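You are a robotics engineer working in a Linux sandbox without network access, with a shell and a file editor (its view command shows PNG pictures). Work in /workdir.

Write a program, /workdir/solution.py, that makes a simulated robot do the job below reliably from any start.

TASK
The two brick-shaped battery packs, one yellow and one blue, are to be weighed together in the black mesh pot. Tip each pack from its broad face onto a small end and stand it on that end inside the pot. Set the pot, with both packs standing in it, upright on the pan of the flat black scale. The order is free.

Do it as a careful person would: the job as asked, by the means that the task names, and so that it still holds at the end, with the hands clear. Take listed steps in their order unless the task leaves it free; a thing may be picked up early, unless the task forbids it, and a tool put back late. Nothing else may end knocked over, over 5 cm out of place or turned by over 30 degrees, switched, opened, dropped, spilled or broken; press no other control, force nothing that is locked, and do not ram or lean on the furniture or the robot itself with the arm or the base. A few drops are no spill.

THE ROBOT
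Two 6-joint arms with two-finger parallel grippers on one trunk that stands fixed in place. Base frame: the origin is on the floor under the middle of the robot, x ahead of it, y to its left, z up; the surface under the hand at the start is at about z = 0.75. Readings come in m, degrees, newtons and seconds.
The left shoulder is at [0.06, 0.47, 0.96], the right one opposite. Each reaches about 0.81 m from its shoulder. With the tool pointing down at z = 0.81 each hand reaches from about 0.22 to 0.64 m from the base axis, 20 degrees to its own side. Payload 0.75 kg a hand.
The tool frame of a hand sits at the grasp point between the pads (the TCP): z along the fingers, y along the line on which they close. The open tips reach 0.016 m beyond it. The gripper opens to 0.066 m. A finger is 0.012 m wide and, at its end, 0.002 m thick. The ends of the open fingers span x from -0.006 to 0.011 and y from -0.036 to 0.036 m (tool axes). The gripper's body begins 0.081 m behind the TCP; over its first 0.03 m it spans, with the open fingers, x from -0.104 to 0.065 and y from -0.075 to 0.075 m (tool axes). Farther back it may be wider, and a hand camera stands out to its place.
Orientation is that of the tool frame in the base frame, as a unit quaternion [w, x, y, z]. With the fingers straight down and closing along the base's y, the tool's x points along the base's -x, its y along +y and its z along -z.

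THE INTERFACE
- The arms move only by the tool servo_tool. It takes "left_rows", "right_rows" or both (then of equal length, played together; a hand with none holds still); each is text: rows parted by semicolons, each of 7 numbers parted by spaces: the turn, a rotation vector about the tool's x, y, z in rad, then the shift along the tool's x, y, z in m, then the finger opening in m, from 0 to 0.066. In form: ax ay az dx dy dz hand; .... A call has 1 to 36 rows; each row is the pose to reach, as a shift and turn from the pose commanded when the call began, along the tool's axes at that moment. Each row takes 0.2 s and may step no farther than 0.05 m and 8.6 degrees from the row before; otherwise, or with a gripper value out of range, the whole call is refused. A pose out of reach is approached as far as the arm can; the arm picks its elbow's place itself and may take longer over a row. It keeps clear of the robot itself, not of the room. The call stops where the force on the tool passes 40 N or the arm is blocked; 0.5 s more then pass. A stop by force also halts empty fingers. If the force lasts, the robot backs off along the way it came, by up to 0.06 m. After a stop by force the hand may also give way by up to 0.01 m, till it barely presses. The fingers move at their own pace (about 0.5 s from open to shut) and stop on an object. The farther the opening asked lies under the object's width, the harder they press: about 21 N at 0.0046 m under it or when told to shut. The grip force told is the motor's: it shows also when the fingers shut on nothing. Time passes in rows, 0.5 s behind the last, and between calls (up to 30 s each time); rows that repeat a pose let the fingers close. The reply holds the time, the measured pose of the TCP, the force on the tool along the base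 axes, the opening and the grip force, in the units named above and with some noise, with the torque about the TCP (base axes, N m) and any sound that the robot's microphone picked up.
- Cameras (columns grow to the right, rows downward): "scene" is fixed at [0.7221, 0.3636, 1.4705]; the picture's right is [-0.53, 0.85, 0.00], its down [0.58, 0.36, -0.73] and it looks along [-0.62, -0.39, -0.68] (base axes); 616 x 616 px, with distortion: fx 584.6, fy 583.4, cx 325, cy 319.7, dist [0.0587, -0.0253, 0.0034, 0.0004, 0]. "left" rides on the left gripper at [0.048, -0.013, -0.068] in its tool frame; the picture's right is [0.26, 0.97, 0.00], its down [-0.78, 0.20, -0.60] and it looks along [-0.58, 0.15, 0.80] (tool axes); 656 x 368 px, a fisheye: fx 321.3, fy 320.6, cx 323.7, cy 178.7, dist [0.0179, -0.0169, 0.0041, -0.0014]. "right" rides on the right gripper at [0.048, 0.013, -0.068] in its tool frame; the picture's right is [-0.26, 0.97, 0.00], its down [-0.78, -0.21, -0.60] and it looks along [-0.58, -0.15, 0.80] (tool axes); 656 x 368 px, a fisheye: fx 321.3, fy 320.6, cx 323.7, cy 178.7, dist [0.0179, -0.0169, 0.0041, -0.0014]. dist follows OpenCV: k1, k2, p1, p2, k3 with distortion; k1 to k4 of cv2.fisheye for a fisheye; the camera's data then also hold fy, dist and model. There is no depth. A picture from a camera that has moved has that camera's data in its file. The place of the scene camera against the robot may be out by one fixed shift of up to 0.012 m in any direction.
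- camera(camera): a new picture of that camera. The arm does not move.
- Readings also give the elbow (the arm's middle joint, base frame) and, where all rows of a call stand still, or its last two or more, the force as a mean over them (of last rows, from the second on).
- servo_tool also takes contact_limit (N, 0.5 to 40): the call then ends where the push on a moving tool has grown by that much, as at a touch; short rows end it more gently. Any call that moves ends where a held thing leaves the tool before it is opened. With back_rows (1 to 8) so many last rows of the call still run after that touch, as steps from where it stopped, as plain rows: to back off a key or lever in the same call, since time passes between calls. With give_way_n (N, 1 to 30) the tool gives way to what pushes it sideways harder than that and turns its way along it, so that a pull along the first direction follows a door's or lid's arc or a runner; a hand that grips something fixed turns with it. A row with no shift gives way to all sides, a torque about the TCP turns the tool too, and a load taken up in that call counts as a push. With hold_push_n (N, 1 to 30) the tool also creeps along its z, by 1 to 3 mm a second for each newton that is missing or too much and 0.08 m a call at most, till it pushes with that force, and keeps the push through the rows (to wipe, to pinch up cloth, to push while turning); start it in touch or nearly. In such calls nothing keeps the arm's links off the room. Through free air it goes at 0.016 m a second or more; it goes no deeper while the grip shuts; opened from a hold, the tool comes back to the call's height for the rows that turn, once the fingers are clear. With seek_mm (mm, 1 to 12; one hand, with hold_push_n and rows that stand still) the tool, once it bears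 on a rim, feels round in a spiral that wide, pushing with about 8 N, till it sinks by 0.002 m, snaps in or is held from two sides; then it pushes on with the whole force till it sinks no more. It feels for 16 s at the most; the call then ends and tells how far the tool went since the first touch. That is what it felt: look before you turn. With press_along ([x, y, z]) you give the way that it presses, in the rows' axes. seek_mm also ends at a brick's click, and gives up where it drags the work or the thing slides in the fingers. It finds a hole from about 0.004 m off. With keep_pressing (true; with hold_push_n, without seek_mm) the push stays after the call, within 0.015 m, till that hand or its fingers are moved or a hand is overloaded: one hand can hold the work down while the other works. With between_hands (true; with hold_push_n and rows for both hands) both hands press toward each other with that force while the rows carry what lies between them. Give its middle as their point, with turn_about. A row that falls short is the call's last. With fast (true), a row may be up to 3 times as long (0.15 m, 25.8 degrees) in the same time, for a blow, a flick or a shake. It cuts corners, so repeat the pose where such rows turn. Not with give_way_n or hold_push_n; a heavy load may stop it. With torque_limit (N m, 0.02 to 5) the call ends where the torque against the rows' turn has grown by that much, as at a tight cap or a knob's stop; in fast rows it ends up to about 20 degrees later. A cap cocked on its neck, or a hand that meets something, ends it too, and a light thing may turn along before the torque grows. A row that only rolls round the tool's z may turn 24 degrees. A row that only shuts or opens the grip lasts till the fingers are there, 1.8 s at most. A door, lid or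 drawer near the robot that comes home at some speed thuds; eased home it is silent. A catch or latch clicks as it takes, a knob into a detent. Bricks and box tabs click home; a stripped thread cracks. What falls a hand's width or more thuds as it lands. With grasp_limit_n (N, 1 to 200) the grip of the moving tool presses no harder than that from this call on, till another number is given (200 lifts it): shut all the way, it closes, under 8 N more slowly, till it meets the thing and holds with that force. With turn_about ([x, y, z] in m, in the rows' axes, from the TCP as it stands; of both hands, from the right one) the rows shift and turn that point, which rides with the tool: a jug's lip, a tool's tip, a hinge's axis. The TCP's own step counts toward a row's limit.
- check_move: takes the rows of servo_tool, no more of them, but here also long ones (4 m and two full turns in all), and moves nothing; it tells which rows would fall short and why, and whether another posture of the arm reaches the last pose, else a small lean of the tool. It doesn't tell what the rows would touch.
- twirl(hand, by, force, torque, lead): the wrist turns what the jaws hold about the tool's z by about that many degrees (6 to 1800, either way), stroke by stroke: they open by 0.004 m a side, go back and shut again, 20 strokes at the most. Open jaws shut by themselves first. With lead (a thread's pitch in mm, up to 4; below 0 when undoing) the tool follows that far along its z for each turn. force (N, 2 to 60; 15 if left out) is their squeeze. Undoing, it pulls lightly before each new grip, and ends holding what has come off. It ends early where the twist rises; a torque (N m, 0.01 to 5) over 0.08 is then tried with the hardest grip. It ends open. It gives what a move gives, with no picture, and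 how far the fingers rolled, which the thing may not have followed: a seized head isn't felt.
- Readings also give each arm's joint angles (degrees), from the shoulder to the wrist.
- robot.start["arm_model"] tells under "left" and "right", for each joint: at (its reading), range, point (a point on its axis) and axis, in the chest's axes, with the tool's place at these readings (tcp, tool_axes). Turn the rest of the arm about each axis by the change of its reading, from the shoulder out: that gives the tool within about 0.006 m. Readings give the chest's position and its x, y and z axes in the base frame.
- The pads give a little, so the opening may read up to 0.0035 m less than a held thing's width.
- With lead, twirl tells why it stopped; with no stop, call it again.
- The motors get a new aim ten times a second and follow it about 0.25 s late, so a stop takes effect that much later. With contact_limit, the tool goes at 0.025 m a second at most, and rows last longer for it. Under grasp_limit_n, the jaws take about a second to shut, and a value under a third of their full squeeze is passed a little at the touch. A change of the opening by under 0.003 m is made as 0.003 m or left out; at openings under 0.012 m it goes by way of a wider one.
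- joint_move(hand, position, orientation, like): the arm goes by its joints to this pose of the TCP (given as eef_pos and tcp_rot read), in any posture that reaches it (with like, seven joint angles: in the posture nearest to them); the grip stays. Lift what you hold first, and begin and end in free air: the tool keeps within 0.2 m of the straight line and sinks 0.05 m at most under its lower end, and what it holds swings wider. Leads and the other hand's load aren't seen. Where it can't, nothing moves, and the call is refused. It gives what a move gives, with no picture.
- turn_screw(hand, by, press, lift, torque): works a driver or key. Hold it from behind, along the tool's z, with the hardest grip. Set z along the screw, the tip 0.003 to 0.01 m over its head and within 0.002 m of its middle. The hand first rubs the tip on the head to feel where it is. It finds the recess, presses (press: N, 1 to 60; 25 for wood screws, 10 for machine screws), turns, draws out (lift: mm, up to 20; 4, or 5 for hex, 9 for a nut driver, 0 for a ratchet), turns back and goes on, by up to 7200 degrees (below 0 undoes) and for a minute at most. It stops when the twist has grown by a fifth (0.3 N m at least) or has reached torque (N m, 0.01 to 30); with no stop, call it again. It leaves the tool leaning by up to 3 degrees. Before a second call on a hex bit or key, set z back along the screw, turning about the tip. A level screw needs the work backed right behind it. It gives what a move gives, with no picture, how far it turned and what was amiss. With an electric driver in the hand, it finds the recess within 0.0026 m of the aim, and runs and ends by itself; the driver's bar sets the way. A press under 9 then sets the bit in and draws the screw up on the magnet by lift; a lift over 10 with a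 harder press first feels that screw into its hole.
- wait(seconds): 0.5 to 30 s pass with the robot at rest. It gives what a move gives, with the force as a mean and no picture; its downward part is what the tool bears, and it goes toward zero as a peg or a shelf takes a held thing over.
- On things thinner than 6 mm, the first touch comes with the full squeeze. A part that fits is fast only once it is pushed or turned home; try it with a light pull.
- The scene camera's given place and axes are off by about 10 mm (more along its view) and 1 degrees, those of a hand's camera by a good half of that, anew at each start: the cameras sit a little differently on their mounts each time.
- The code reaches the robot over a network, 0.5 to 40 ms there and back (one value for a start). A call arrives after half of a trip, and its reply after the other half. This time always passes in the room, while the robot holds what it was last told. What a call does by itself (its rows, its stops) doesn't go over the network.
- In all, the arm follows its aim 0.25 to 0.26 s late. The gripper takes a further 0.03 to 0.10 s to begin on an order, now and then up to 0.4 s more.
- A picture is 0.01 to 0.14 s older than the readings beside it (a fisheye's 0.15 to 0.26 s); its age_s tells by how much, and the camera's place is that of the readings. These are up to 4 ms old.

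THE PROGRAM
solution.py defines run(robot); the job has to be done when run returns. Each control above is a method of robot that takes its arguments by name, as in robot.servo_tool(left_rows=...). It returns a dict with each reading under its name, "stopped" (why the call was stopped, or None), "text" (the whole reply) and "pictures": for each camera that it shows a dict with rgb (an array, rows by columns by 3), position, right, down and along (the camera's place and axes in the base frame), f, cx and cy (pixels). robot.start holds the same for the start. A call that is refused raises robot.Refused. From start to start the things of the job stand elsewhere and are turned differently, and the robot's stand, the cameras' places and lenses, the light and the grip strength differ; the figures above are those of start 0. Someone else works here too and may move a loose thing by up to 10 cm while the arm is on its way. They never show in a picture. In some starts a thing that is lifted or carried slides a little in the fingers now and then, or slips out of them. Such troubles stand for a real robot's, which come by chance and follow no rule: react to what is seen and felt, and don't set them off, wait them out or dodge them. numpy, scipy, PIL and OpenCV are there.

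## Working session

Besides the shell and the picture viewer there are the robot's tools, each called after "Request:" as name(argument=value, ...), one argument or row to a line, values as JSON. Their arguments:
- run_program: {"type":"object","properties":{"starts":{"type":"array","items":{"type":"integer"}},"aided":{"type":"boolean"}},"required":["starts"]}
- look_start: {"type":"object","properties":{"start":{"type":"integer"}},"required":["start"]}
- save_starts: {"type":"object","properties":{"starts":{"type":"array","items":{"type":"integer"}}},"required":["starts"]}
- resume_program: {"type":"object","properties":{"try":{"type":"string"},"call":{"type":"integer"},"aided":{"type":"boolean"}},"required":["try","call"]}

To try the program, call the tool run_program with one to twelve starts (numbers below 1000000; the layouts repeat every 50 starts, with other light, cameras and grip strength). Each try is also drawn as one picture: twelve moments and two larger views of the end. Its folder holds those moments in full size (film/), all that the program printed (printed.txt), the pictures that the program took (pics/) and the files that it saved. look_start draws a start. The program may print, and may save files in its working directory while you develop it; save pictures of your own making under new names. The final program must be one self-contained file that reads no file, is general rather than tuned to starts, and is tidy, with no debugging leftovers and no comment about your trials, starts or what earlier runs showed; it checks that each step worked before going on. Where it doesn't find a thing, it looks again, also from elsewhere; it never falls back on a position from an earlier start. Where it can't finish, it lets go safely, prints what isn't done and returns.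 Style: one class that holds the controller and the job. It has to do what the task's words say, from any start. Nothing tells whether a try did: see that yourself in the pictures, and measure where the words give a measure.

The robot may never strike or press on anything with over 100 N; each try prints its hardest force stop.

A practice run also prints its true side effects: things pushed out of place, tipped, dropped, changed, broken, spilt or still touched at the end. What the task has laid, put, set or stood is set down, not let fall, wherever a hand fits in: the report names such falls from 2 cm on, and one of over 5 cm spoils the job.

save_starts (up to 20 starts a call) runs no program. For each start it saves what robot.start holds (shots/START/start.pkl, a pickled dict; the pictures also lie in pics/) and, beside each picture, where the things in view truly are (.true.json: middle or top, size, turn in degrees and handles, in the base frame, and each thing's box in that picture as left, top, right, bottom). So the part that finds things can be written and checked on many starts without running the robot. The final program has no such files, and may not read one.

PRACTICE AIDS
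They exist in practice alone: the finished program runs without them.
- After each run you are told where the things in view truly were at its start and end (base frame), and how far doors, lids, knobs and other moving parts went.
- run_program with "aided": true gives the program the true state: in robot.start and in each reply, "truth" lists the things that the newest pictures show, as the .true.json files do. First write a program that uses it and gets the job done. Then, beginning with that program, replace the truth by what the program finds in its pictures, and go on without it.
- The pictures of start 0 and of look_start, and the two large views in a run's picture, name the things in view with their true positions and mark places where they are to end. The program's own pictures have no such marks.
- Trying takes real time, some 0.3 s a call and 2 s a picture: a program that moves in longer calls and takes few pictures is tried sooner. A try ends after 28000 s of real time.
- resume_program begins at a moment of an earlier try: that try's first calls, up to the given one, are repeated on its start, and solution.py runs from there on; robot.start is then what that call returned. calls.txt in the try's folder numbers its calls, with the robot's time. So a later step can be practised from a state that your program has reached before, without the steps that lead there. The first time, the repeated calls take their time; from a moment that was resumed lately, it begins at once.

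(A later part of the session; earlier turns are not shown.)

```bash
cd /workdir; sed -n 1,300p src/job.py
```

```text
# ---------------------------------------------------------------- grasps and room

def grip_pose(point, heading, pitch):
    """The tool pose that has the middle of the fingertips at a point."""
    return tool_pose(point, heading, pitch) @ frame(-PADS)


def sighting_pose(spot, distance, heading, pitch, slant):
    """The tool pose that has a spot at that distance from the camera, slanting that far from the fingers' line."""
    sight = np.array([-np.sin(slant), 0, np.cos(slant)]) * distance + CAMERA
    return tool_pose(spot, heading, pitch) @ frame(-sight)


def survey_pose(hand, x, y, z, heading, pitch):
    side = 1 if hand == "left" else -1
    return tool_pose((x, side * y, z), side * heading * DEG, pitch * DEG)


def grasps(name, pose, tipping):
    """Ways to hold a thing: the pot by its rim, a standing pack by its top, a lying one across its length."""
    middle, axis = pose[:3, 3], upright_axis(pose)
    if name == "pot":
        spot, distance, slant, opening, width = middle + UP * POT_HEIGHT, 0.16, 22, 0.03, 0.004
        holds = [(spot + level(heading + side * np.pi / 2) * 0.0388 - UP * 0.022, heading, pitch)
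                 for heading in np.arange(0, 360, 30) * DEG for side in (-1, 1) for pitch in (0, 10, 20)]
    elif axis == 0:
        spot, distance, slant, opening, width = middle, 0.17, 42, 0.046, PACK[2]
        holds = [(middle + UP * (PACK[0] / 2 - 0.01), heading_of(side * pose[:3, 1]), -14) for side in (-1, 1)]
    else:
        spot, distance, slant, opening, width = middle, 0.145, 28, 0.052, PACK[3 - axis]
        holds = [(middle + side * pose[:3, 0] * 0.015 * tipping + UP * (0.0065 - PACK[axis] / 2),
                  heading_of(side * pose[:3, 0]), pitch)
                 for side in (-1, 1) for pitch in ((-30, -22) if tipping else (-15, 0, 15))]
    return [SimpleNamespace(pose=grip_pose(point, heading, pitch * DEG), heading=heading, pitch=pitch * DEG,
                            sighting=sighting_pose(spot, distance, heading, pitch * DEG, slant * DEG),
                            opening=opening, width=width, cost=(name == "pot") * (pitch / 20) ** 2) for point, heading, pitch in holds]


def setting_pose(name, held, foot, heading, pitch):
    """The tool pose, near that heading and pitch, in which the held thing rests squarely on a spot."""
    pose = tool_pose((0, 0, 0), heading, pitch)
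    thing = pose @ held
    axis = upright_axis(thing)
    lean = np.cross(thing[:3, axis] * np.sign(thing[2, axis]), UP)
    pose = frame(rotation=turn(lean / np.sinc(np.arcsin(np.linalg.norm(lean)) / np.pi))) @ pose
    return frame(foot + UP * (PACK[axis] / 2 if name in PACKS else 0) - (pose @ held)[:3, 3]) @ pose


def body_points(name):
    """Points on a thing's surface, in its own frame."""
    if name == "pot":
        return np.concatenate([ring(POT_RADIUS, height, 4) for height in (0.0, POT_HEIGHT)]).reshape(-1, 3)
    if name == "scale":
        return np.array(list(itertools.product((-0.5, 0, 0.5), (-0.5, 0, 0.5), (-1, 0)))) * SCALE
    return np.array(list(itertools.product((-0.5, 0, 0.5), (-0.5, 0.5), (-0.5, 0.5)))) * PACK


def finger_points(opening):
    return finger_sections(opening)[:, ::3].reshape(-1, 3)


def cells(points):
    """Rows and columns of the room's height map under the points."""
    columns, rows = np.int32((points[..., :2] - [0, -0.8]) / CELL).T
    return rows.clip(0, MAP_SHAPE[0] - 1), columns.clip(0, MAP_SHAPE[1] - 1)


def stamp(heights, points, height):
    """Set the height map to a height over the convex patch under the points."""
    patch = np.zeros(heights.shape, np.uint8)
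    cv2.fillConvexPoly(patch, cv2.convexHull(np.transpose(cells(points)[::-1]).copy()), 1)
    heights[patch > 0] = height


def clearance(arm, angles, heights, points):
    """By how much the arm, and by how much the given points of the tool frame, stay above the height map."""
    pose, _, places = forward(arm, angles)
    links = np.concatenate([np.linspace(places[4], end, 5) for end in (places[2], carry(pose, (0, 0, -0.14)))])
    body = np.r_[carry(pose, GRIPPER) - UP * 0.01, links - UP * 0.06]
    return [(part[:, 2] - heights[cells(part)]).min() for part in (body, carry(pose, points))]


class Setback(Exception):
    """A step didn't go as planned, so the robot has to look again and plan anew."""


class Job:
    """Sets the pot on the scale's pan and stands both battery packs in it."""

    def __init__(self, robot):
        self.robot = robot
        self.arms = {hand: read_arm(robot.start, hand) for hand in HANDS}
        self.things = {}
        self.unsure = set()
        self.failed = []
        self.clutter = np.zeros(MAP_SHAPE, np.float32)
        self.hand = None

    # ------------------------------------------------------------ moving

    def read(self, reply):
        """Take over the joint readings, sharpened by the finer reading of the TCP."""
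        for hand, arm in self.arms.items():
            angles = np.radians(reply[hand + "_joint angles"])[JOINTS]
            pose, jacobian, _ = forward(arm, angles)
            miss, jacobian = reply[hand + "_eef_pos"] + arm.shift - pose[:3, 3], jacobian[:3]
            arm.angles = angles + jacobian.T @ np.linalg.solve(jacobian @ jacobian.T + 0.03 * np.eye(3), miss)
            arm.width = reply[hand + "_gripper_width"]

    def posture(self, hand):
        return self.arms[hand].angles + self.arms[hand].offsets

    def where(self, hand):
        return forward(self.arms[hand], self.posture(hand))[0]

    def command(self, aims):
        """Play rows of joint aims, given for one hand or both."""
        for first in range(0, max(map(len, aims.values())), 36):
            rows = {}
            for hand, path in aims.items():
                arm = self.arms[hand]
                origin = inverse(forward(arm, arm.aim)[0])
                moves = [origin @ forward(arm, angles)[0] for angles in path[first:first + 36]]
                rows[hand + "_rows"] = ";".join(
                    " ".join(f"{value:.6f}" for value in (*turn_vector(move[:3, :3]), *move[:3, 3], arm.opening))
                    for move in moves)
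            try:
                reply = self.robot.servo_tool(**rows)
            except self.robot.Refused as refusal:
                raise Setback(refusal)
            self.read(reply)
            cut = reply["stopped"] or ("the arm fell short" if "short by" in reply["text"] else None)
            for hand, path in aims.items():
                self.arms[hand].aim = self.arms[hand].angles.copy() if cut else path[first:first + 36][-1]
            if cut:
                print('   text', reply["text"][:300], '...', reply["text"][-300:])  # dev
                raise Setback(cut)

    def follow(self, paths, rest=False):
        """Follow rows of true joint angles; each joint is led by about as much as its friction holds it back."""
        aims = {}
        for hand, path in paths.items():
            arm = self.arms[hand]
            path = np.asarray(path) - arm.offsets
            lead = known = arm.aim - arm.angles
            aims[hand] = []
            for angles, step in zip(path, np.diff(path, axis=0, prepend=[arm.angles])):
                low, high = friction(angles)
                known = known * np.exp(-np.abs(angles - arm.angles).max())
                lead = np.clip(lead + 8 * step, np.minimum(known, low), np.maximum(known, high))
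                aims[hand].append(angles + lead)
            aims[hand] += aims[hand][-1:] + [path[-1] + friction(path[-1]).mean(0)] * (5 if rest else 0)
        self.command(aims)

    def line(self, hand, pose, step=0.012, rest=False):
        arm = self.arms[hand]
        path = straight(arm, self.posture(hand), pose)
        if path is None:
            raise Setback("a pose is out of reach")
        self.follow({hand: paced(arm, path, step)}, rest)

    def home_in(self, hand, pose, tolerance):
        """Go straight to a pose and trim away what is left over, without the shoulder, which sticks the most."""
        self.line(hand, pose, 0.007)
        weights = np.array([1, 1, 0.6, 0.03, 0.03, 0.03])
        errors = []  # dev
        for _ in range(4):
            here, jacobian, _ = forward(self.arms[hand], self.posture(hand))
            error = pose_error(pose, here) * weights
            errors.append(pose_error(pose, here)[:3] * 1000)  # dev
            if np.linalg.norm(error[:3]) < tolerance:
                break
            step = np.linalg.lstsq(jacobian * weights[:, None] * [1, 0, 1, 1, 1, 1], error, rcond=None)[0]
            self.follow({hand: [self.posture(hand) + step]})
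        print('   home', *np.round(errors, 1), np.round(pose_error(pose, self.where(hand))[3:] / DEG, 1))  # dev

    def grip(self, hand, opening):
        """Set the fingers' opening while the arm holds still."""
        arm = self.arms[hand]
        arm.opening = opening
        self.command({hand: [arm.angles + friction(arm.angles).mean(0)] * 4})

    def heights(self, without=None, margin=0.016):
        """A map of how high the room reaches, with the things widened by a margin."""
        heights = TABLE + 0.03 * self.clutter
        for name in ("scale", *PACKS, "pot"):
            if name != without and name in self.things and not (without == "pot" and self.is_in_pot(name)):
                points = carry(self.things[name].pose, body_points(name))
                stamp(heights, points, points[:, 2].max())
        heights[:, :int(0.175 / CELL)] = TABLE + 0.09
        heights[:, int(0.69 / CELL):] = TABLE + 0.25
        return cv2.dilate(heights, cv2.getStructuringElement(cv2.MORPH_ELLIPSE, (2 * round(margin / CELL) + 1,) * 2))

    def travel(self, hand, pose, rest=False):
        """Go to a pose, rising on the way only as far as it takes to clear everything."""
        arm, end = self.arms[hand], reach(self.arms[hand], pose)
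        if end is None:
            raise Setback("a pose is out of reach")
        points = finger_points(max(arm.opening, arm.width))
        if arm.load:
            points = np.r_[points, carry(arm.load.held, body_points(arm.load.name))]
        heights, path = self.heights(arm.load and arm.load.name), sweep(arm, self.posture(hand), end)
        for _ in range(3):
            lifts = [max(np.subtract((0.005, 0.018), clearance(arm, angles, heights, points))) for angles in path]
            lifts = uniform_filter1d(maximum_filter1d(np.maximum(lifts, 0), 5), 3)
            path = [moved_to(arm, angles, forward(arm, angles)[0][:3, 3] + UP * lift) for angles, lift in zip(path, lifts)]
        if any(reach(arm, forward(arm, angles)[0]) is None for angles in path[2:-2]):
            raise Setback("there is no clear way for the " + hand + " hand")
        self.follow({hand: paced(arm, np.array([self.posture(hand), *path, end]), 0.02 if arm.load else 0.03)}, rest)

    def use(self, hand):
        """Hand the middle of the work top over to one arm; the other waits at its own side."""
        if self.hand not in (None, hand):
            self.travel(self.hand, survey_pose(self.hand, *SURVEY[-1]), rest=True)
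        self.hand = hand

    # ------------------------------------------------------------ seeing

    def look(self, hand):
        view = make_view(hand, self.arms[hand], self.robot.camera(camera=hand)["pictures"][hand])
        LOG.view(view)  # dev
        return view

    def tour(self):
        """Pictures of the whole work top, taken with both hands."""
        self.use(None)
        views = []
        for stop in SURVEY:
            paths = {hand: sweep(arm, self.posture(hand), reach(arm, survey_pose(hand, *stop)))
                     for hand, arm in self.arms.items()}
            rows = max(len(paced(self.arms[hand], path, 0.03)) for hand, path in paths.items())
            self.follow({hand: paced(self.arms[hand], path, 0.03, rows) for hand, path in paths.items()}, rest=True)
            views += [self.look(hand) for hand in HANDS]
        return views

    def survey(self):
        """Look over the work top, calibrate the arms by those pictures and find the things."""
        views = self.tour()
        fingertips = {hand: find_fingertips([view for view in views if view.hand == hand]) for hand in HANDS}
        pairs = match_views(views)
        matches = calibrate(self.arms, views, pairs, fingertips, [], (20, 8, 3, 1.5, 1))
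        for view in views:
            view.clear = clear_mask(view)
        self.things = {}
        for name in THINGS:
            self.find(name, views)
        known = {"scale": SCALE[2], "pot": 0.0, "blue": PACK[2] / 2, "yellow": PACK[2] / 2}
        landmarks = [landmark(thing, TABLE + known[name]) for name, thing in self.things.items()
                     if thing.fit > 0.6 and abs(thing.pose[2, 3] - TABLE - known[name]) < 0.009]
        calibrate(self.arms, views, pairs, fingertips, landmarks, (1, 0.7))
        print('calibrated', matches)  # dev
        for name, thing in self.things.items():
            self.things[name] = refit(name, thing.views, thing.pose, [0.008, 0.008, 0.008, 0.05])
            LOG.thing(name, self.things[name])  # dev
        self.map_clutter(views)

    def map_clutter(self, views):
        """Mark where something other than the things of the job lies on the work top."""
        plan = floor_plan(TABLE + 0.005, CELL / 2)
        bare = [hiding(view, self.things) for view in views]
        busy = cv2.GaussianBlur(np.abs(level_edges(bare, plan, 0.4)), (0, 0), 1.5) > 0.2
        self.clutter[:] = 1
        self.clutter[cells(plan.reshape(-1, 3))] = 0
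        self.clutter[cells(plan[busy])] = 1

    def floors(self, view, pixel):
        """The heights that a pack seen at a pixel may rest at: the work top's or the scale's."""
        if "scale" not in self.things:
            return [TABLE]
        spot = carry(inverse(self.things["scale"].pose), drop_to(view, pixel, TABLE + SCALE[2] + 0.02))
        outside = (np.abs(spot) - SCALE / 2)[:2].max()
        return [TABLE] * int(outside > -0.03) + [TABLE + SCALE[2] + 0.002] * int(outside < 0.03)

    def note(self, name, thing, least):
        """Take over a thing's pose if it fits the pictures well enough."""
        if thing is None or thing.fit < least:
            return False
        self.things[name] = thing
        self.unsure.discard(name)
        return True

    def find(self, name, views):
        """Seek a thing anywhere in the pictures."""
        if name == "scale":
            found = find_scale(views)
        elif name == "pot":
            found = find_pot(views, (TABLE, TABLE + SCALE[2]))
        else:
            found = find_pack(views, name, self.floors)
        best = max(found, key=lambda thing: thing.fit, default=None)
        best and LOG.thing(name, best, 'find %s' % np.sort([thing.fit for thing in found])[::-1][1:3])  # dev
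        return self.note(name, best, FAIR_FIT)

    def confirm(self, name, view, least=GOOD_FIT):
        """Sharpen a thing's pose by a near picture; tell whether it still is where it was."""
        seen = refit(name, [view], self.things[name].pose, [0.008, 0.008, 0.003, 0.25][:3 if name == "pot" else 4])
        LOG.thing(name, seen, 'confirm')  # dev
        return self.note(name, seen, least)
```

```bash
cd /workdir; sed -n 300,600p src/job.py; cat src/dev.py stops.py lib.py e4.py e2.py
```

```text
        return self.note(name, seen, least)

    def viewpoint(self, hand, spot, distance, slant, taken=()):
        """An easy pose from which the hand's camera sees a spot at that slant, from another side than those taken."""
        arm, heights, best = self.arms[hand], self.heights(), (np.inf, None)
        for heading, more in itertools.product(np.arange(0, 360, 20) * DEG, (0, 12, 24)):
            pose = sighting_pose(spot, distance, heading, (slant + more - 26) * DEG, 26 * DEG)
            angles = reach(arm, pose)
            if angles is not None and min(clearance(arm, angles, heights, finger_points(OPEN))) > 0.015:
                alike = sum(max(view.tool[:2, 0] @ pose[:2, 0], 0) for view in taken)
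                cost = strain(angles) + 0.3 * np.abs(angles - self.posture(hand)).sum() + 3 * alike + more / 15
                best = min(best, (cost, pose), key=lambda entry: entry[0])
        return best[1]

    def look_from(self, hand, pose):
        self.use(hand)
        self.travel(hand, pose, rest=True)
        return self.look(hand)

    def inspect(self, name, hand):
        """Look at a thing from near by; if it isn't where it was, seek it from other sides and then everywhere."""
        views = []
        for distance, slant in ((0.2, 30), (0.3, 20), (0.3, 35), (0.34, 10)):
            pose = self.viewpoint(hand, self.middle(name), distance, slant, views)
            if pose is not None:
                views.append(self.look_from(hand, pose))
                if self.confirm(name, views[-1]) or self.find(name, views):
                    return
        if not self.find(name, self.tour()):
            raise Setback("the " + name + " is not to be seen")

    # ------------------------------------------------------------ planning

    def pan(self):
        return self.things["scale"].pose @ frame((0.018, 0, 0))

    def middle(self, name):
        return self.things[name].pose[:3, 3] + UP * (0.07 if name == "pot" else 0)

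    def is_in_pot(self, name):
        return name in PACKS and name in self.things and apart(self.things[name].pose, self.things["pot"].pose) < POT_RADIUS

    def nearest_hand(self, pose):
        return min(HANDS, key=lambda hand: np.linalg.norm(pose[:2, 3] - self.arms[hand].points[0, :2]))

    def cost(self, hand, pose, heights, opening, rise):
        """How awkward it is to come down to a pose from that far above it."""
        arm = self.arms[hand]
        low, high = reach(arm, pose), reach(arm, raised(pose, rise))
        if low is None or high is None or np.abs(low - high).max() > 50 * DEG:
            return np.inf
        body, fingers = clearance(arm, low, heights, finger_points(opening))
        if body < 0 or np.linalg.norm(carry(pose, GRIPPER)[:, :2] - arm.points[0, :2], axis=1).min() < 0.14:
            return np.inf
        return strain(low) + strain(high) + 6 * (fingers < 0) + max(0.03 - body, 0) * 30

    def grasp_cost(self, hand, grasp, heights):
        cost = grasp.cost + self.cost(hand, grasp.pose, heights, grasp.opening, 0.05)
        if np.isfinite(cost):
            cost += 0.3 * min(strain(reach(self.arms[hand], grasp.sighting)), 4)
            cost += 2 * sum(likeness(grasp.pose, pose) < 0.1 for pose in self.failed)
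        return cost

    def free_spots(self, name, hands, room):
        """Free places on the work top, handy for those hands and not far from the thing, with their costs."""
        heights = self.heights(name, 0)
        front = carry(self.things["scale"].pose, body_points("scale"))[:, 0].min()
        heights[:, :int((front - 0.02) / CELL)] = np.inf
        spots = floor_plan(TABLE, 0.01).reshape(-1, 3).astype(float)
        space = (cv2.distanceTransform(np.uint8(heights < TABLE + 0.005), cv2.DIST_L2, 5) * CELL)[cells(spots)]
        costs = np.where(space > room, (np.maximum(room + 0.025 - space, 0) / 0.02) ** 2, np.inf)
        costs += 3 * np.linalg.norm(spots[:, :2] - self.things[name].pose[:2, 3], axis=1)
        ranks = costs.copy()
        for hand in hands:
            span = np.linalg.norm(spots[:, :2] - self.arms[hand].points[0, :2], axis=1)
            ranks += (np.maximum(span - 0.48, 0) / 0.07) ** 2 + (np.maximum(0.34 - span, 0) / 0.04) ** 2
        chosen = []
        while len(chosen) < 10 and ranks.min() < 20:
            chosen.append((spots[ranks.argmin()], costs[ranks.argmin()]))
            ranks[np.linalg.norm(spots - chosen[-1][0], axis=1) < 0.028] = np.inf
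        return chosen

    def plan(self, name, goals_for, tipping=False):
        """The hand, grasp and goal that take a thing on with the least awkwardness; None if there are none."""
        pose, heights, best = self.things[name].pose, self.heights(name), None
        for hand in HANDS:
            options = sorted(((self.grasp_cost(hand, grasp, heights), grasp) for grasp in grasps(name, pose, tipping)),
                             key=lambda option: option[0])[:30]
            goals = goals_for(name, hand, tipping) if np.isfinite(options[0][0]) else []
            for (first, grasp), goal in itertools.product(options, goals):
                bound = np.inf if best is None else best.cost
                if first + goal.cost >= bound:
                    continue
                held, pitch = inverse(grasp.pose) @ pose, grasp.pitch + tipping * np.pi / 2
                end = setting_pose(name, held, goal.foot, goal.heading, pitch)
                cost = first + goal.cost + self.cost(hand, end, goal.heights, grasp.opening, goal.rise)
                if cost < bound:
                    cost += 0.15 * np.abs(reach(self.arms[hand], end) - reach(self.arms[hand], grasp.pose)).sum()
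                if cost < bound:
                    cost += goal.sequel(end @ held)
                if cost < bound:
                    best = SimpleNamespace(cost=cost, name=name, hand=hand, grasp=grasp, goal=goal, held=held,
                                           pitch=pitch, tipping=tipping)
        print('   plan', name, best and (best.hand, round(float(best.cost), 2), best.goal.foot, round(best.goal.heading / DEG), round(best.pitch / DEG)))  # dev
        return best

    def goals_on_table(self, name, hand, tipping):
        """Free places to set a thing down at, rated by how well it can be taken on from there."""
        heights = self.heights(name)
        lying = name in PACKS and not tipping and upright_axis(self.things[name].pose) != 0
        taker = hand if lying else self.nearest_hand(self.pan())

        def sequel(pose):
            if name == "pot":
                return (np.linalg.norm(pose[:2, 3] - self.arms[taker].points[0, :2]) / 0.55) ** 8
            return min(self.grasp_cost(taker, grasp, heights) for grasp in grasps(name, pose, lying))

        return [SimpleNamespace(foot=spot, heading=heading, cost=cost, rise=0.05, heights=heights, sequel=sequel, in_pot=False)
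                for spot, cost in self.free_spots(name, {hand, taker}, 0.055 if lying or name == "pot" else 0.035)
                for heading in np.arange(0, 360, 20 if name in PACKS else 40) * DEG]

    def goals_on_pan(self, *_):
        heights = self.heights("pot")
        return [SimpleNamespace(foot=self.pan()[:3, 3], heading=heading, cost=0, rise=0.04, heights=heights,
                                sequel=lambda pose: 0, in_pot=False) for heading in np.arange(0, 360, 20) * DEG]

    def goals_in_pot(self, name, *_):
        """Places beside the pot's middle, opposite the other pack if that is in, with the fingers leaning inward."""
        pot, heights = self.things["pot"].pose, self.heights("pot")
        others = [self.things[other].pose for other in PACKS if other != name and self.is_in_pot(other)]
        outward = heading_of(pot[:3, 3] - self.arms[self.nearest_hand(pot)].points[0])
        headings = [heading_of(other[:3, 3] - pot[:3, 3]) for other in others] or outward + np.radians([-90, 90])
        return [SimpleNamespace(foot=pot[:3, 3] - level(heading) * 0.0175 + UP * POT_FLOOR, heading=heading, cost=0,
                                rise=0.112, heights=np.minimum(heights, pot[2, 3]), sequel=lambda pose: 0, in_pot=True)
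                for heading in headings]

    def left_to_do(self):
        """The things that aren't where they are to end."""
        if len(self.things) < len(THINGS):
            return ["pot", *PACKS]
        return (["pot"] * int(apart(self.things["pot"].pose, self.pan()) > 0.025)
                + [name for name in PACKS if not self.is_in_pot(name) or upright_axis(self.things[name].pose) != 0])

    def next_plan(self, name):
        """Take a thing straight on where that is easy, else to a place from which it will be."""
        if name == "pot":
            plan = self.plan(name, self.goals_on_pan)
        elif upright_axis(self.things[name].pose) == 0:
            plan = self.plan(name, self.goals_in_pot)
        else:
            plan = self.plan(name, self.goals_on_table, tipping=True)
        if plan is None or plan.cost > 4:
            shift = self.plan(name, self.goals_on_table)
            if shift is not None and (plan is None or shift.cost + 3 < plan.cost):
                plan = shift
        if plan is None:
            raise Setback("there is no way to take the " + name + " on")
        return plan

    # ------------------------------------------------------------ handling

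    def pick(self, plan):
        """Look at the thing once more from over the grasp, take it and check the grip."""
        name, hand, arm = plan.name, plan.hand, self.arms[plan.hand]
        sighting = plan.grasp.sighting
        if strain(reach(arm, sighting)) > 4:
            sighting = self.viewpoint(hand, self.middle(name), 0.18, 30)
        view = self.look_from(hand, sighting)
        if not (self.confirm(name, view) or self.find(name, [view])):
            raise Setback("the " + name + " isn't where it was")
        pose = self.things[name].pose
        grasp = min(grasps(name, pose, plan.tipping), key=lambda grasp: likeness(grasp.pose, plan.grasp.pose))
        if likeness(grasp.pose, plan.grasp.pose) > 0.3:
            raise Setback("the " + name + " has moved")
        arm.opening = grasp.opening
        self.travel(hand, raised(grasp.pose, 0.04))
        self.home_in(hand, grasp.pose, 0.0015)
        self.grip(hand, 0.0)
        print('   gripped', arm.width)  # dev
        plan.grasp, plan.origin, plan.held = grasp, pose, inverse(self.where(hand)) @ pose
        if name in PACKS:
            plan.held[1, 3] = 0.0
        arm.load = plan
        if not self.holds(hand):
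            raise Setback("the fingers missed the " + name)

    def holds(self, hand):
        arm = self.arms[hand]
        return arm.load is not None and arm.width > 0.001 and abs(arm.width - arm.load.grasp.width) < 0.0045

    def put(self, plan):
        """Carry the held thing over its goal, see how it hangs in the fingers and set it down."""
        name, hand, goal = plan.name, plan.hand, plan.goal
        pose = setting_pose(name, plan.held, goal.foot, goal.heading, plan.pitch)
        self.travel(hand, raised(pose, goal.rise if goal.in_pot else 0.02), rest=True)
        if name in PACKS:
            view = self.look(hand)
            held, fit = refit_held(name, view, plan.held, [0.008, 0.001, 0.008, 0.03, 0.2, 0.03])
            LOG.thing(name, SimpleNamespace(pose=view.tool @ held, fit=fit, views=[view]), 'held')  # dev
            if goal.in_pot:
                if not self.confirm("pot", hiding(view, {name: SimpleNamespace(pose=view.tool @ held)}), FAIR_FIT):
                    raise Setback("the pot isn't where it was")
                goal = min(self.goals_in_pot(name), key=lambda other: abs(wrap(other.heading - goal.heading)))
        pose = setting_pose(name, plan.held, goal.foot, goal.heading, plan.pitch)
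        for height in (0.102, 0.076, 0.02) if goal.in_pot else ():
            self.home_in(hand, raised(pose, height), 0.0015)
        self.set_down(hand, pose, goal.in_pot)

    def set_down(self, hand, pose, in_pot=False):
        """Lower the held thing till it rests, let go of it and draw the fingers back along themselves."""
        arm, plan = self.arms[hand], self.arms[hand].load
        self.home_in(hand, raised(pose, 0.006), 0.002)
        self.line(hand, raised(pose, -0.003), 0.003)
        print('   set', pose_error(pose, self.where(hand))[:3] * 1000, arm.width)  # dev
        if not self.holds(hand):
            raise Setback("the " + plan.name + " slipped")
        self.things[plan.name] = SimpleNamespace(pose=pose @ plan.held)
        arm.load = None
        self.grip(hand, plan.grasp.width + 0.006 if in_pot else plan.grasp.opening)
        self.withdraw(hand)

    def withdraw(self, hand):
        self.line(hand, self.where(hand) @ frame((0, 0, -0.05)), 0.008)
        self.arms[hand].opening = OPEN

    def recover(self):
        """After a setback: put back what is still held, or free the fingers."""
        hand = self.hand
        if hand is None:
            return
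        arm = self.arms[hand]
        if self.holds(hand):
            plan = arm.load
            foot = np.r_[plan.origin[:2, 3], carry(plan.origin, body_points(plan.name))[:, 2].min()]
            pose = setting_pose(plan.name, plan.held, foot, plan.grasp.heading, plan.grasp.pitch)
            self.travel(hand, raised(pose, 0.02))
            self.set_down(hand, pose)
        elif arm.opening < OPEN:
            if arm.load:
                self.things[arm.load.name].pose[:2, 3] = (self.where(hand) @ arm.load.held)[:2, 3]
                arm.load = None
                self.grip(hand, arm.width + 0.006)
            self.withdraw(hand)

    # ------------------------------------------------------------ the job

    def advance(self):
        """Do the next step; tell whether the job is done."""
        if len(self.things) < len(THINGS):
            self.survey()
            return False
        for name in [name for name in THINGS if name in self.unsure]:
            self.inspect(name, self.nearest_hand(self.things[name].pose))
        if not self.left_to_do():
            return True
        plan = self.next_plan(self.left_to_do()[0])
        self.failed.append(plan.grasp.pose)
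        try:
            self.pick(plan)
            self.put(plan)
        finally:
            self.unsure.add(plan.name)
        self.failed.pop()
        self.inspect(plan.name, plan.hand)
        return False

    def run(self):
        setbacks = 0
        for _ in range(30):
            try:
                self.recover()
                if setbacks > 8 or self.advance():
                    break
            except Setback as setback:
                setbacks += 1
                print("Setback:", setback)
        self.use(None)
        print("Not done: " + ", ".join(self.left_to_do()) if self.left_to_do() else "Done.")


def likeness(a, b):
    """How far two poses are apart, in radians, with 15 mm counting as 0.3."""
    return np.linalg.norm(pose_error(a, b) * [20, 20, 20, 1, 1, 1])


def hiding(view, things):
    """A picture in which the given things count as out of sight."""
    view = copy(view)
    mask = np.ones(view.clear.shape, np.uint8)
    for name, thing in things.items():
        points = carry(thing.pose, body_points(name))
        if (carry(inverse(view.pose), points)[:, 2] > 0).any():
            cv2.fillConvexPoly(mask, cv2.convexHull(np.int32(project(view, points))), 0)
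    view.clear = view.clear * cv2.erode(mask, np.ones((11, 11), np.uint8))
    return view


def run(robot):
    Job(robot).run()


import pickle, time, traceback
np.set_printoptions(precision=2, suppress=True, linewidth=200)
class Log:
    def __init__(s): s.views=[];s.things=[];s.truth=None;s.t=0;s.pic=0;s.calls=0;s.moves=[]
    def view(s,v): v.truth=s.truth;v.n=s.calls;s.views.append(v)
    def thing(s,name,t,tag='found'):
        full={'pot':'pen pot','scale':'parts scale'}.get(name,name+' battery pack');err=''
        for T in [T for v in sorted(t.views,key=lambda v:-v.n) for T in v.truth or []]:
            if T['name']==full and 'centre' in T:
                c=carry(t.pose,{'pot':(0,0,.049),'scale':(0,0,-.009)}.get(name,(0,0,0)));err='err %s tilt %s'%(np.round((c-T['centre'])*1000,1),T.get('tilt'));break
        print('  #%d t%.0f'%(s.calls,s.t),tag,name,np.int32(t.pose[:3,3]*1000),'up',upright_axis(t.pose),'fit %.2f'%t.fit,err)
        s.things.append((tag,name,t.pose.copy(),t.fit,[v.n for v in t.views]))
LOG=Log()
class Spy:
    def __init__(s,r): s.r=r;s.start=r.start;s.Refused=r.Refused
    def __getattr__(s,k):
        def f(**kw):
            r=getattr(s.r,k)(**kw);LOG.calls+=1;LOG.t=r.get('time_s',LOG.t)
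            if k=='camera':LOG.truth=r.get('truth')
            else:LOG.moves.append((LOG.calls,{a:b for a,b in r.items() if a not in('pictures','text','truth')},{h:a.aim.copy() for h,a in LOG.job.arms.items()}))
            return r
        return f
def run(robot):
    job=LOG.job=Job(Spy(robot))
    try: job.run()
    except Exception: traceback.print_exc(file=__import__('sys').stdout)
    for v in LOG.views: v.layers=None;v.slopes={};v.clear=None
    for a in job.arms.values(): a.load=None
    pickle.dump((job.arms,LOG.views,LOG.things,LOG.moves,job.clutter),open('job.pkl','wb'))
INNER=[(0.30,0.20,1.00,0,-20),(0.44,0.22,0.97,-150,-15),(0.36,0.06,0.92,-150,-14),(0.42,0.20,0.95,-90,10),(0.34,0.08,0.93,-100,50),(0.40,0.05,0.93,-60,25),(0.32,0.17,0.94,-40,-15),(0.33,0.05,0.97,-20,10),(0.28,0.0,0.93,0,0),(0.24,0.0,0.99,0,15),(0.35,0.02,0.92,30,-10),(0.42,0.12,0.93,0,40),(0.44,0.18,0.97,100,-15),(0.34,0.17,0.95,30,0)]
OUTER=[(0.28,0.36,1.00,0,-20),(0.30,0.40,0.93,-50,0),(0.45,0.38,0.97,-110,-10),(0.44,0.40,0.92,-140,-25),(0.48,0.42,0.93,-30,35),(0.48,0.42,1.05,-20,10),(0.45,0.38,0.93,0,-20),(0.30,0.38,0.92,0,-28),(0.40,0.40,0.92,50,-25),(0.38,0.38,0.95,100,-5),(0.38,0.40,0.95,10,30),(0.40,0.42,1.08,0,-10),(0.28,0.44,0.95,-30,-20),(0.28,0.44,0.99,0,-10)]
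import pickle,sys,time,glob,os
for f in os.environ.get('PARTS','geo cam cal find').split(): exec(open(f'/workdir/src/{f}.py').read())
np.set_printoptions(precision=2,suppress=True,linewidth=200)
def load(run):
    S,L=pickle.load(open(run+'/log.pkl','rb'));arms={h:read_arm(S,h) for h in HANDS};V=[]
    for l in L:
        if l['kind']=='cam' and l['c']!='scene':
            a=arms[l['c']];a.angles=l['q'] if 'q' in l else np.radians(l['r'][l['c']+'_joint angles'])[JOINTS];a.width=l['r'][l['c']+'_gripper_width']
            v=make_view(l['c'],a,l['pic']);v.truth=l['truth'];V.append(v)
    return arms,V
def truth(V,name):
    for v in V:
        for t in v.truth or []:
            if t['name']==name and 'centre' in t:return t

def draw(v,pose,outline,col=(255,0,0),zoom=2,size=200):
    u=project(v,carry(pose,outline)).reshape(-1,2);c=(u.min(0)+u.max(0))/2;zoom=min(4,size*.8/np.ptp(u,axis=0).max());M=np.array([[zoom,0,size/2-c[0]*zoom],[0,zoom,size/2-c[1]*zoom]])
    im=cv2.warpAffine(np.uint8((v.rgb/255)**.7*255),M,(size,size),flags=cv2.INTER_CUBIC)
    for p in u:cv2.circle(im,np.int32(np.round(M@[*p,1])).tolist(),1,col,-1)
    return im
def grid(ims,cols,out='m.png'):
    ims=ims+[ims[0]*0]*(-len(ims)%cols);cv2.imwrite(out,np.vstack([np.hstack(ims[k:k+cols]) for k in range(0,len(ims),cols)])[...,::-1])

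def revive(V):
    for v in V:v.layers=colour_layers(v.rgb);v.slopes={};v.clear=clear_mask(v)
    return V
FULL={'pot':'pen pot','scale':'parts scale','blue':'blue battery pack','yellow':'yellow battery pack'}
def true_pose(v,name):
    for t in v.truth or []:
        if t['name']==FULL[name] and 'centre' in t:
            c=np.array(t['centre'])
            if name=='pot':return frame(c-UP*.049)
            if name=='scale':return frame(c+UP*.009,turn(UP*(t['yaw']+90)*DEG))
            if t['tilt']<10:return frame(c,turn(UP*t['yaw']*DEG))
            return frame(c)@RESTS[0]
def upgrade(arms):
    for a in arms.values():
        if not hasattr(a,'shift'):a.shift=np.zeros(3);a.scaled=np.r_[a.scaled,0,0,0]
    return arms
def drawpack(v,pose,size=186):
    o,own,_=pack_outline();eye=carry(inverse(pose),v.pose[:3,3]);N=np.array([[0,1,0],[0,0,1],[0,-1,0],[0,0,-1],[1,0,0],[-1,0,0]])
    return draw(v,pose,o[(N@eye-np.abs(N)@PACK/2>0)[own]][:,1:2],size=size)
exec(open('lib.py').read())
arms,V,T=pickle.load(open('runs/013_start0/recal.pkl','rb'));ims=[];done=set()
for tag,name,pose,fit,ns in T:
    if name in PACKS and tag in('confirm','held') and ns[0] not in done and ns[0]<220:
        done.add(ns[0]);v=revive([next(v for v in V if v.n==ns[0])])[0];tp=true_pose(v,name)
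        if tp is None:continue
        p=frame(tp[:3,3]+[.003,0,0],pose[:3,:3] if tag=='confirm' or upright_axis(pose)==0 else tp[:3,:3]);t=time.time()
        r=refit(name,[v],p,[.008,.008,.003,.25]);print(v.n,tag,name,v.hand,(r.pose[:3,3]-tp[:3,3])*1000,'%.2f was %.2f'%(r.fit,fit),'%.2fs'%(time.time()-t))
        im=drawpack(v,r.pose,162);cv2.putText(im,'%d %.2f'%(v.n,r.fit),(2,12),0,.45,(0,255,0));ims.append(im)
grid(ims,8)
exec(open('lib.py').read())
for run in sys.argv[1:]:
    arms,V,T,M,C=pickle.load(open(f'runs/{run}/job.pkl','rb'));revive(V)
    tips={h:find_fingertips([v for v in V if v.hand==h]) for h in HANDS};t=time.time();P=match_views(V);t1=time.time()
    n=calibrate(arms,V,P,tips,[],(20,8,3,1.5,1,.7));t2=time.time()
    for v in V:v.clear=clear_mask(v)
    g=ray_gaps(V,P);hand=np.array([v.hand=='left' for v in V])
    print(run,n,'%.0f %.0f s'%(t1-t,t2-t1),[(nm,int(m.sum()),round(float(np.median(np.abs(g[m]))),2)) for nm,m in (('LL',hand[P[0]]&hand[P[1]]),('RR',~hand[P[0]]&~hand[P[1]]),('LR',hand[P[0]]!=hand[P[1]]))])
    for h,a in arms.items():print('  ',h,a.offsets/DEG,a.scaled[6:9]*8,a.scaled[9:]*.5)
    for name in FULL:
        tp=next(p for p in (true_pose(v,name) for v in V) if p is not None)
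        for h in HANDS:
            near=best_views([v for v in V if v.hand==h],tp[:3,3],.03,4)
            if near and np.linalg.norm(near[0].pose[:3,3]-tp[:3,3])<.36:
                r=refit(name,near,tp,[.008,.008,.008,.05]);print('   ',name,h,(r.pose[:3,3]-tp[:3,3])*1000,round(r.fit,2))
    for v in V:v.layers=v.clear=None;v.slopes={}
    pickle.dump((arms,V,P,tips),open(f'runs/{run}/cal.pkl','wb'))
```

```bash
cd /workdir; ls runs; python e4.py
```

```text
003_start0
004_start0
005_start0
005_start6
006_start1
006_start3
007_start3
008_start3
008_start8
009_start3
010_start3
011_start1
012_start1
012_start3
013_start0
014_start0
014_start14
014_start5
88 confirm blue left [ 0.59 -0.83 -1.84] 0.74 was 0.75 0.11s
97 held blue left [ 2.35 -1.21 -2.69] 0.55 was 0.50 0.11s
103 confirm blue left [ 1.22 -0.8  -2.07] 0.74 was 0.61 0.11s
107 confirm blue right [ 2.72  1.37 -5.68] 0.82 was 0.61 0.12s
111 confirm blue left [ 1.67 -1.7  -3.04] 0.76 was 0.71 0.13s
115 confirm blue right [ 2.76  0.45 -4.99] 0.66 was 0.63 0.15s
119 confirm blue left [ 2.04 -1.68 -3.81] 0.75 was 0.70 0.14s
122 confirm blue right [ 1.45  2.5  -8.81] 0.68 was 0.62 0.12s
125 confirm blue left [ 1.99 -2.18 -4.21] 0.75 was 0.69 0.11s
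128 confirm blue right [ 2.19  1.99 -3.92] 0.81 was 0.65 0.11s
136 held blue right [ 3.74  2.63 -5.21] 0.67 was 0.68 0.12s
146 confirm blue right [1.27 3.71 0.96] 0.63 was 0.75 0.11s
148 confirm yellow right [3.28 3.38 5.33] 0.63 was 0.50 0.11s
155 held yellow right [ 1.48  2.12 -3.61] 0.54 was 0.39 0.12s
161 confirm yellow right [ 3.59  0.57 -2.69] 0.72 was 0.54 0.10s
164 confirm yellow right [ 4.45  1.17 -3.49] 0.35 was 0.16 0.10s
166 confirm yellow right [ 0.87 -1.7   2.73] 0.38 was 0.18 0.09s
168 confirm yellow right [ 2.94 -0.86 -8.28] 0.54 was 0.66 0.08s
170 confirm yellow right [ 5.24 -1.75 -7.13] 0.37 was 0.16 0.09s
172 confirm yellow right [ 2.19 -3.11  0.38] 0.39 was 0.17 0.11s
174 confirm yellow right [  3.74   0.29 -13.23] 0.54 was 0.64 0.10s
176 confirm yellow right [ 4.85  0.55 -3.83] 0.34 was 0.15 0.11s
178 confirm yellow right [-2.2   3.79 -0.8 ] 0.46 was 0.29 0.12s
180 confirm yellow right [ 2.59 -2.43 -5.43] 0.49 was 0.54 0.09s
182 confirm yellow right [ 1.75  2.03 -9.26] 0.58 was 0.39 0.10s
185 confirm yellow right [  4.45   2.23 -14.17] 0.55 was 0.58 0.11s
188 confirm yellow right [ 3.83 -3.78  1.7 ] 0.52 was 0.44 0.12s
190 confirm yellow right [ 3.82  0.38 -2.08] 0.75 was 0.61 0.11s
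192 confirm yellow right [ 4.5   0.7  -5.09] 0.68 was 0.71 0.11s
198 held yellow right [ 5.    4.32 -8.21] 0.65 was 0.55 0.13s
212 confirm yellow right [ 3.61  1.34 -2.54] 0.59 was 0.41 0.11s
214 confirm yellow right [ 4.32  2.28 -8.02] 0.55 was 0.39 0.11s
216 confirm yellow right [0.28 7.25 2.98] 0.53 was 0.41 0.10s
218 confirm yellow right [ 2.48  3.29 -1.76] 0.62 was 0.53 0.10s
```

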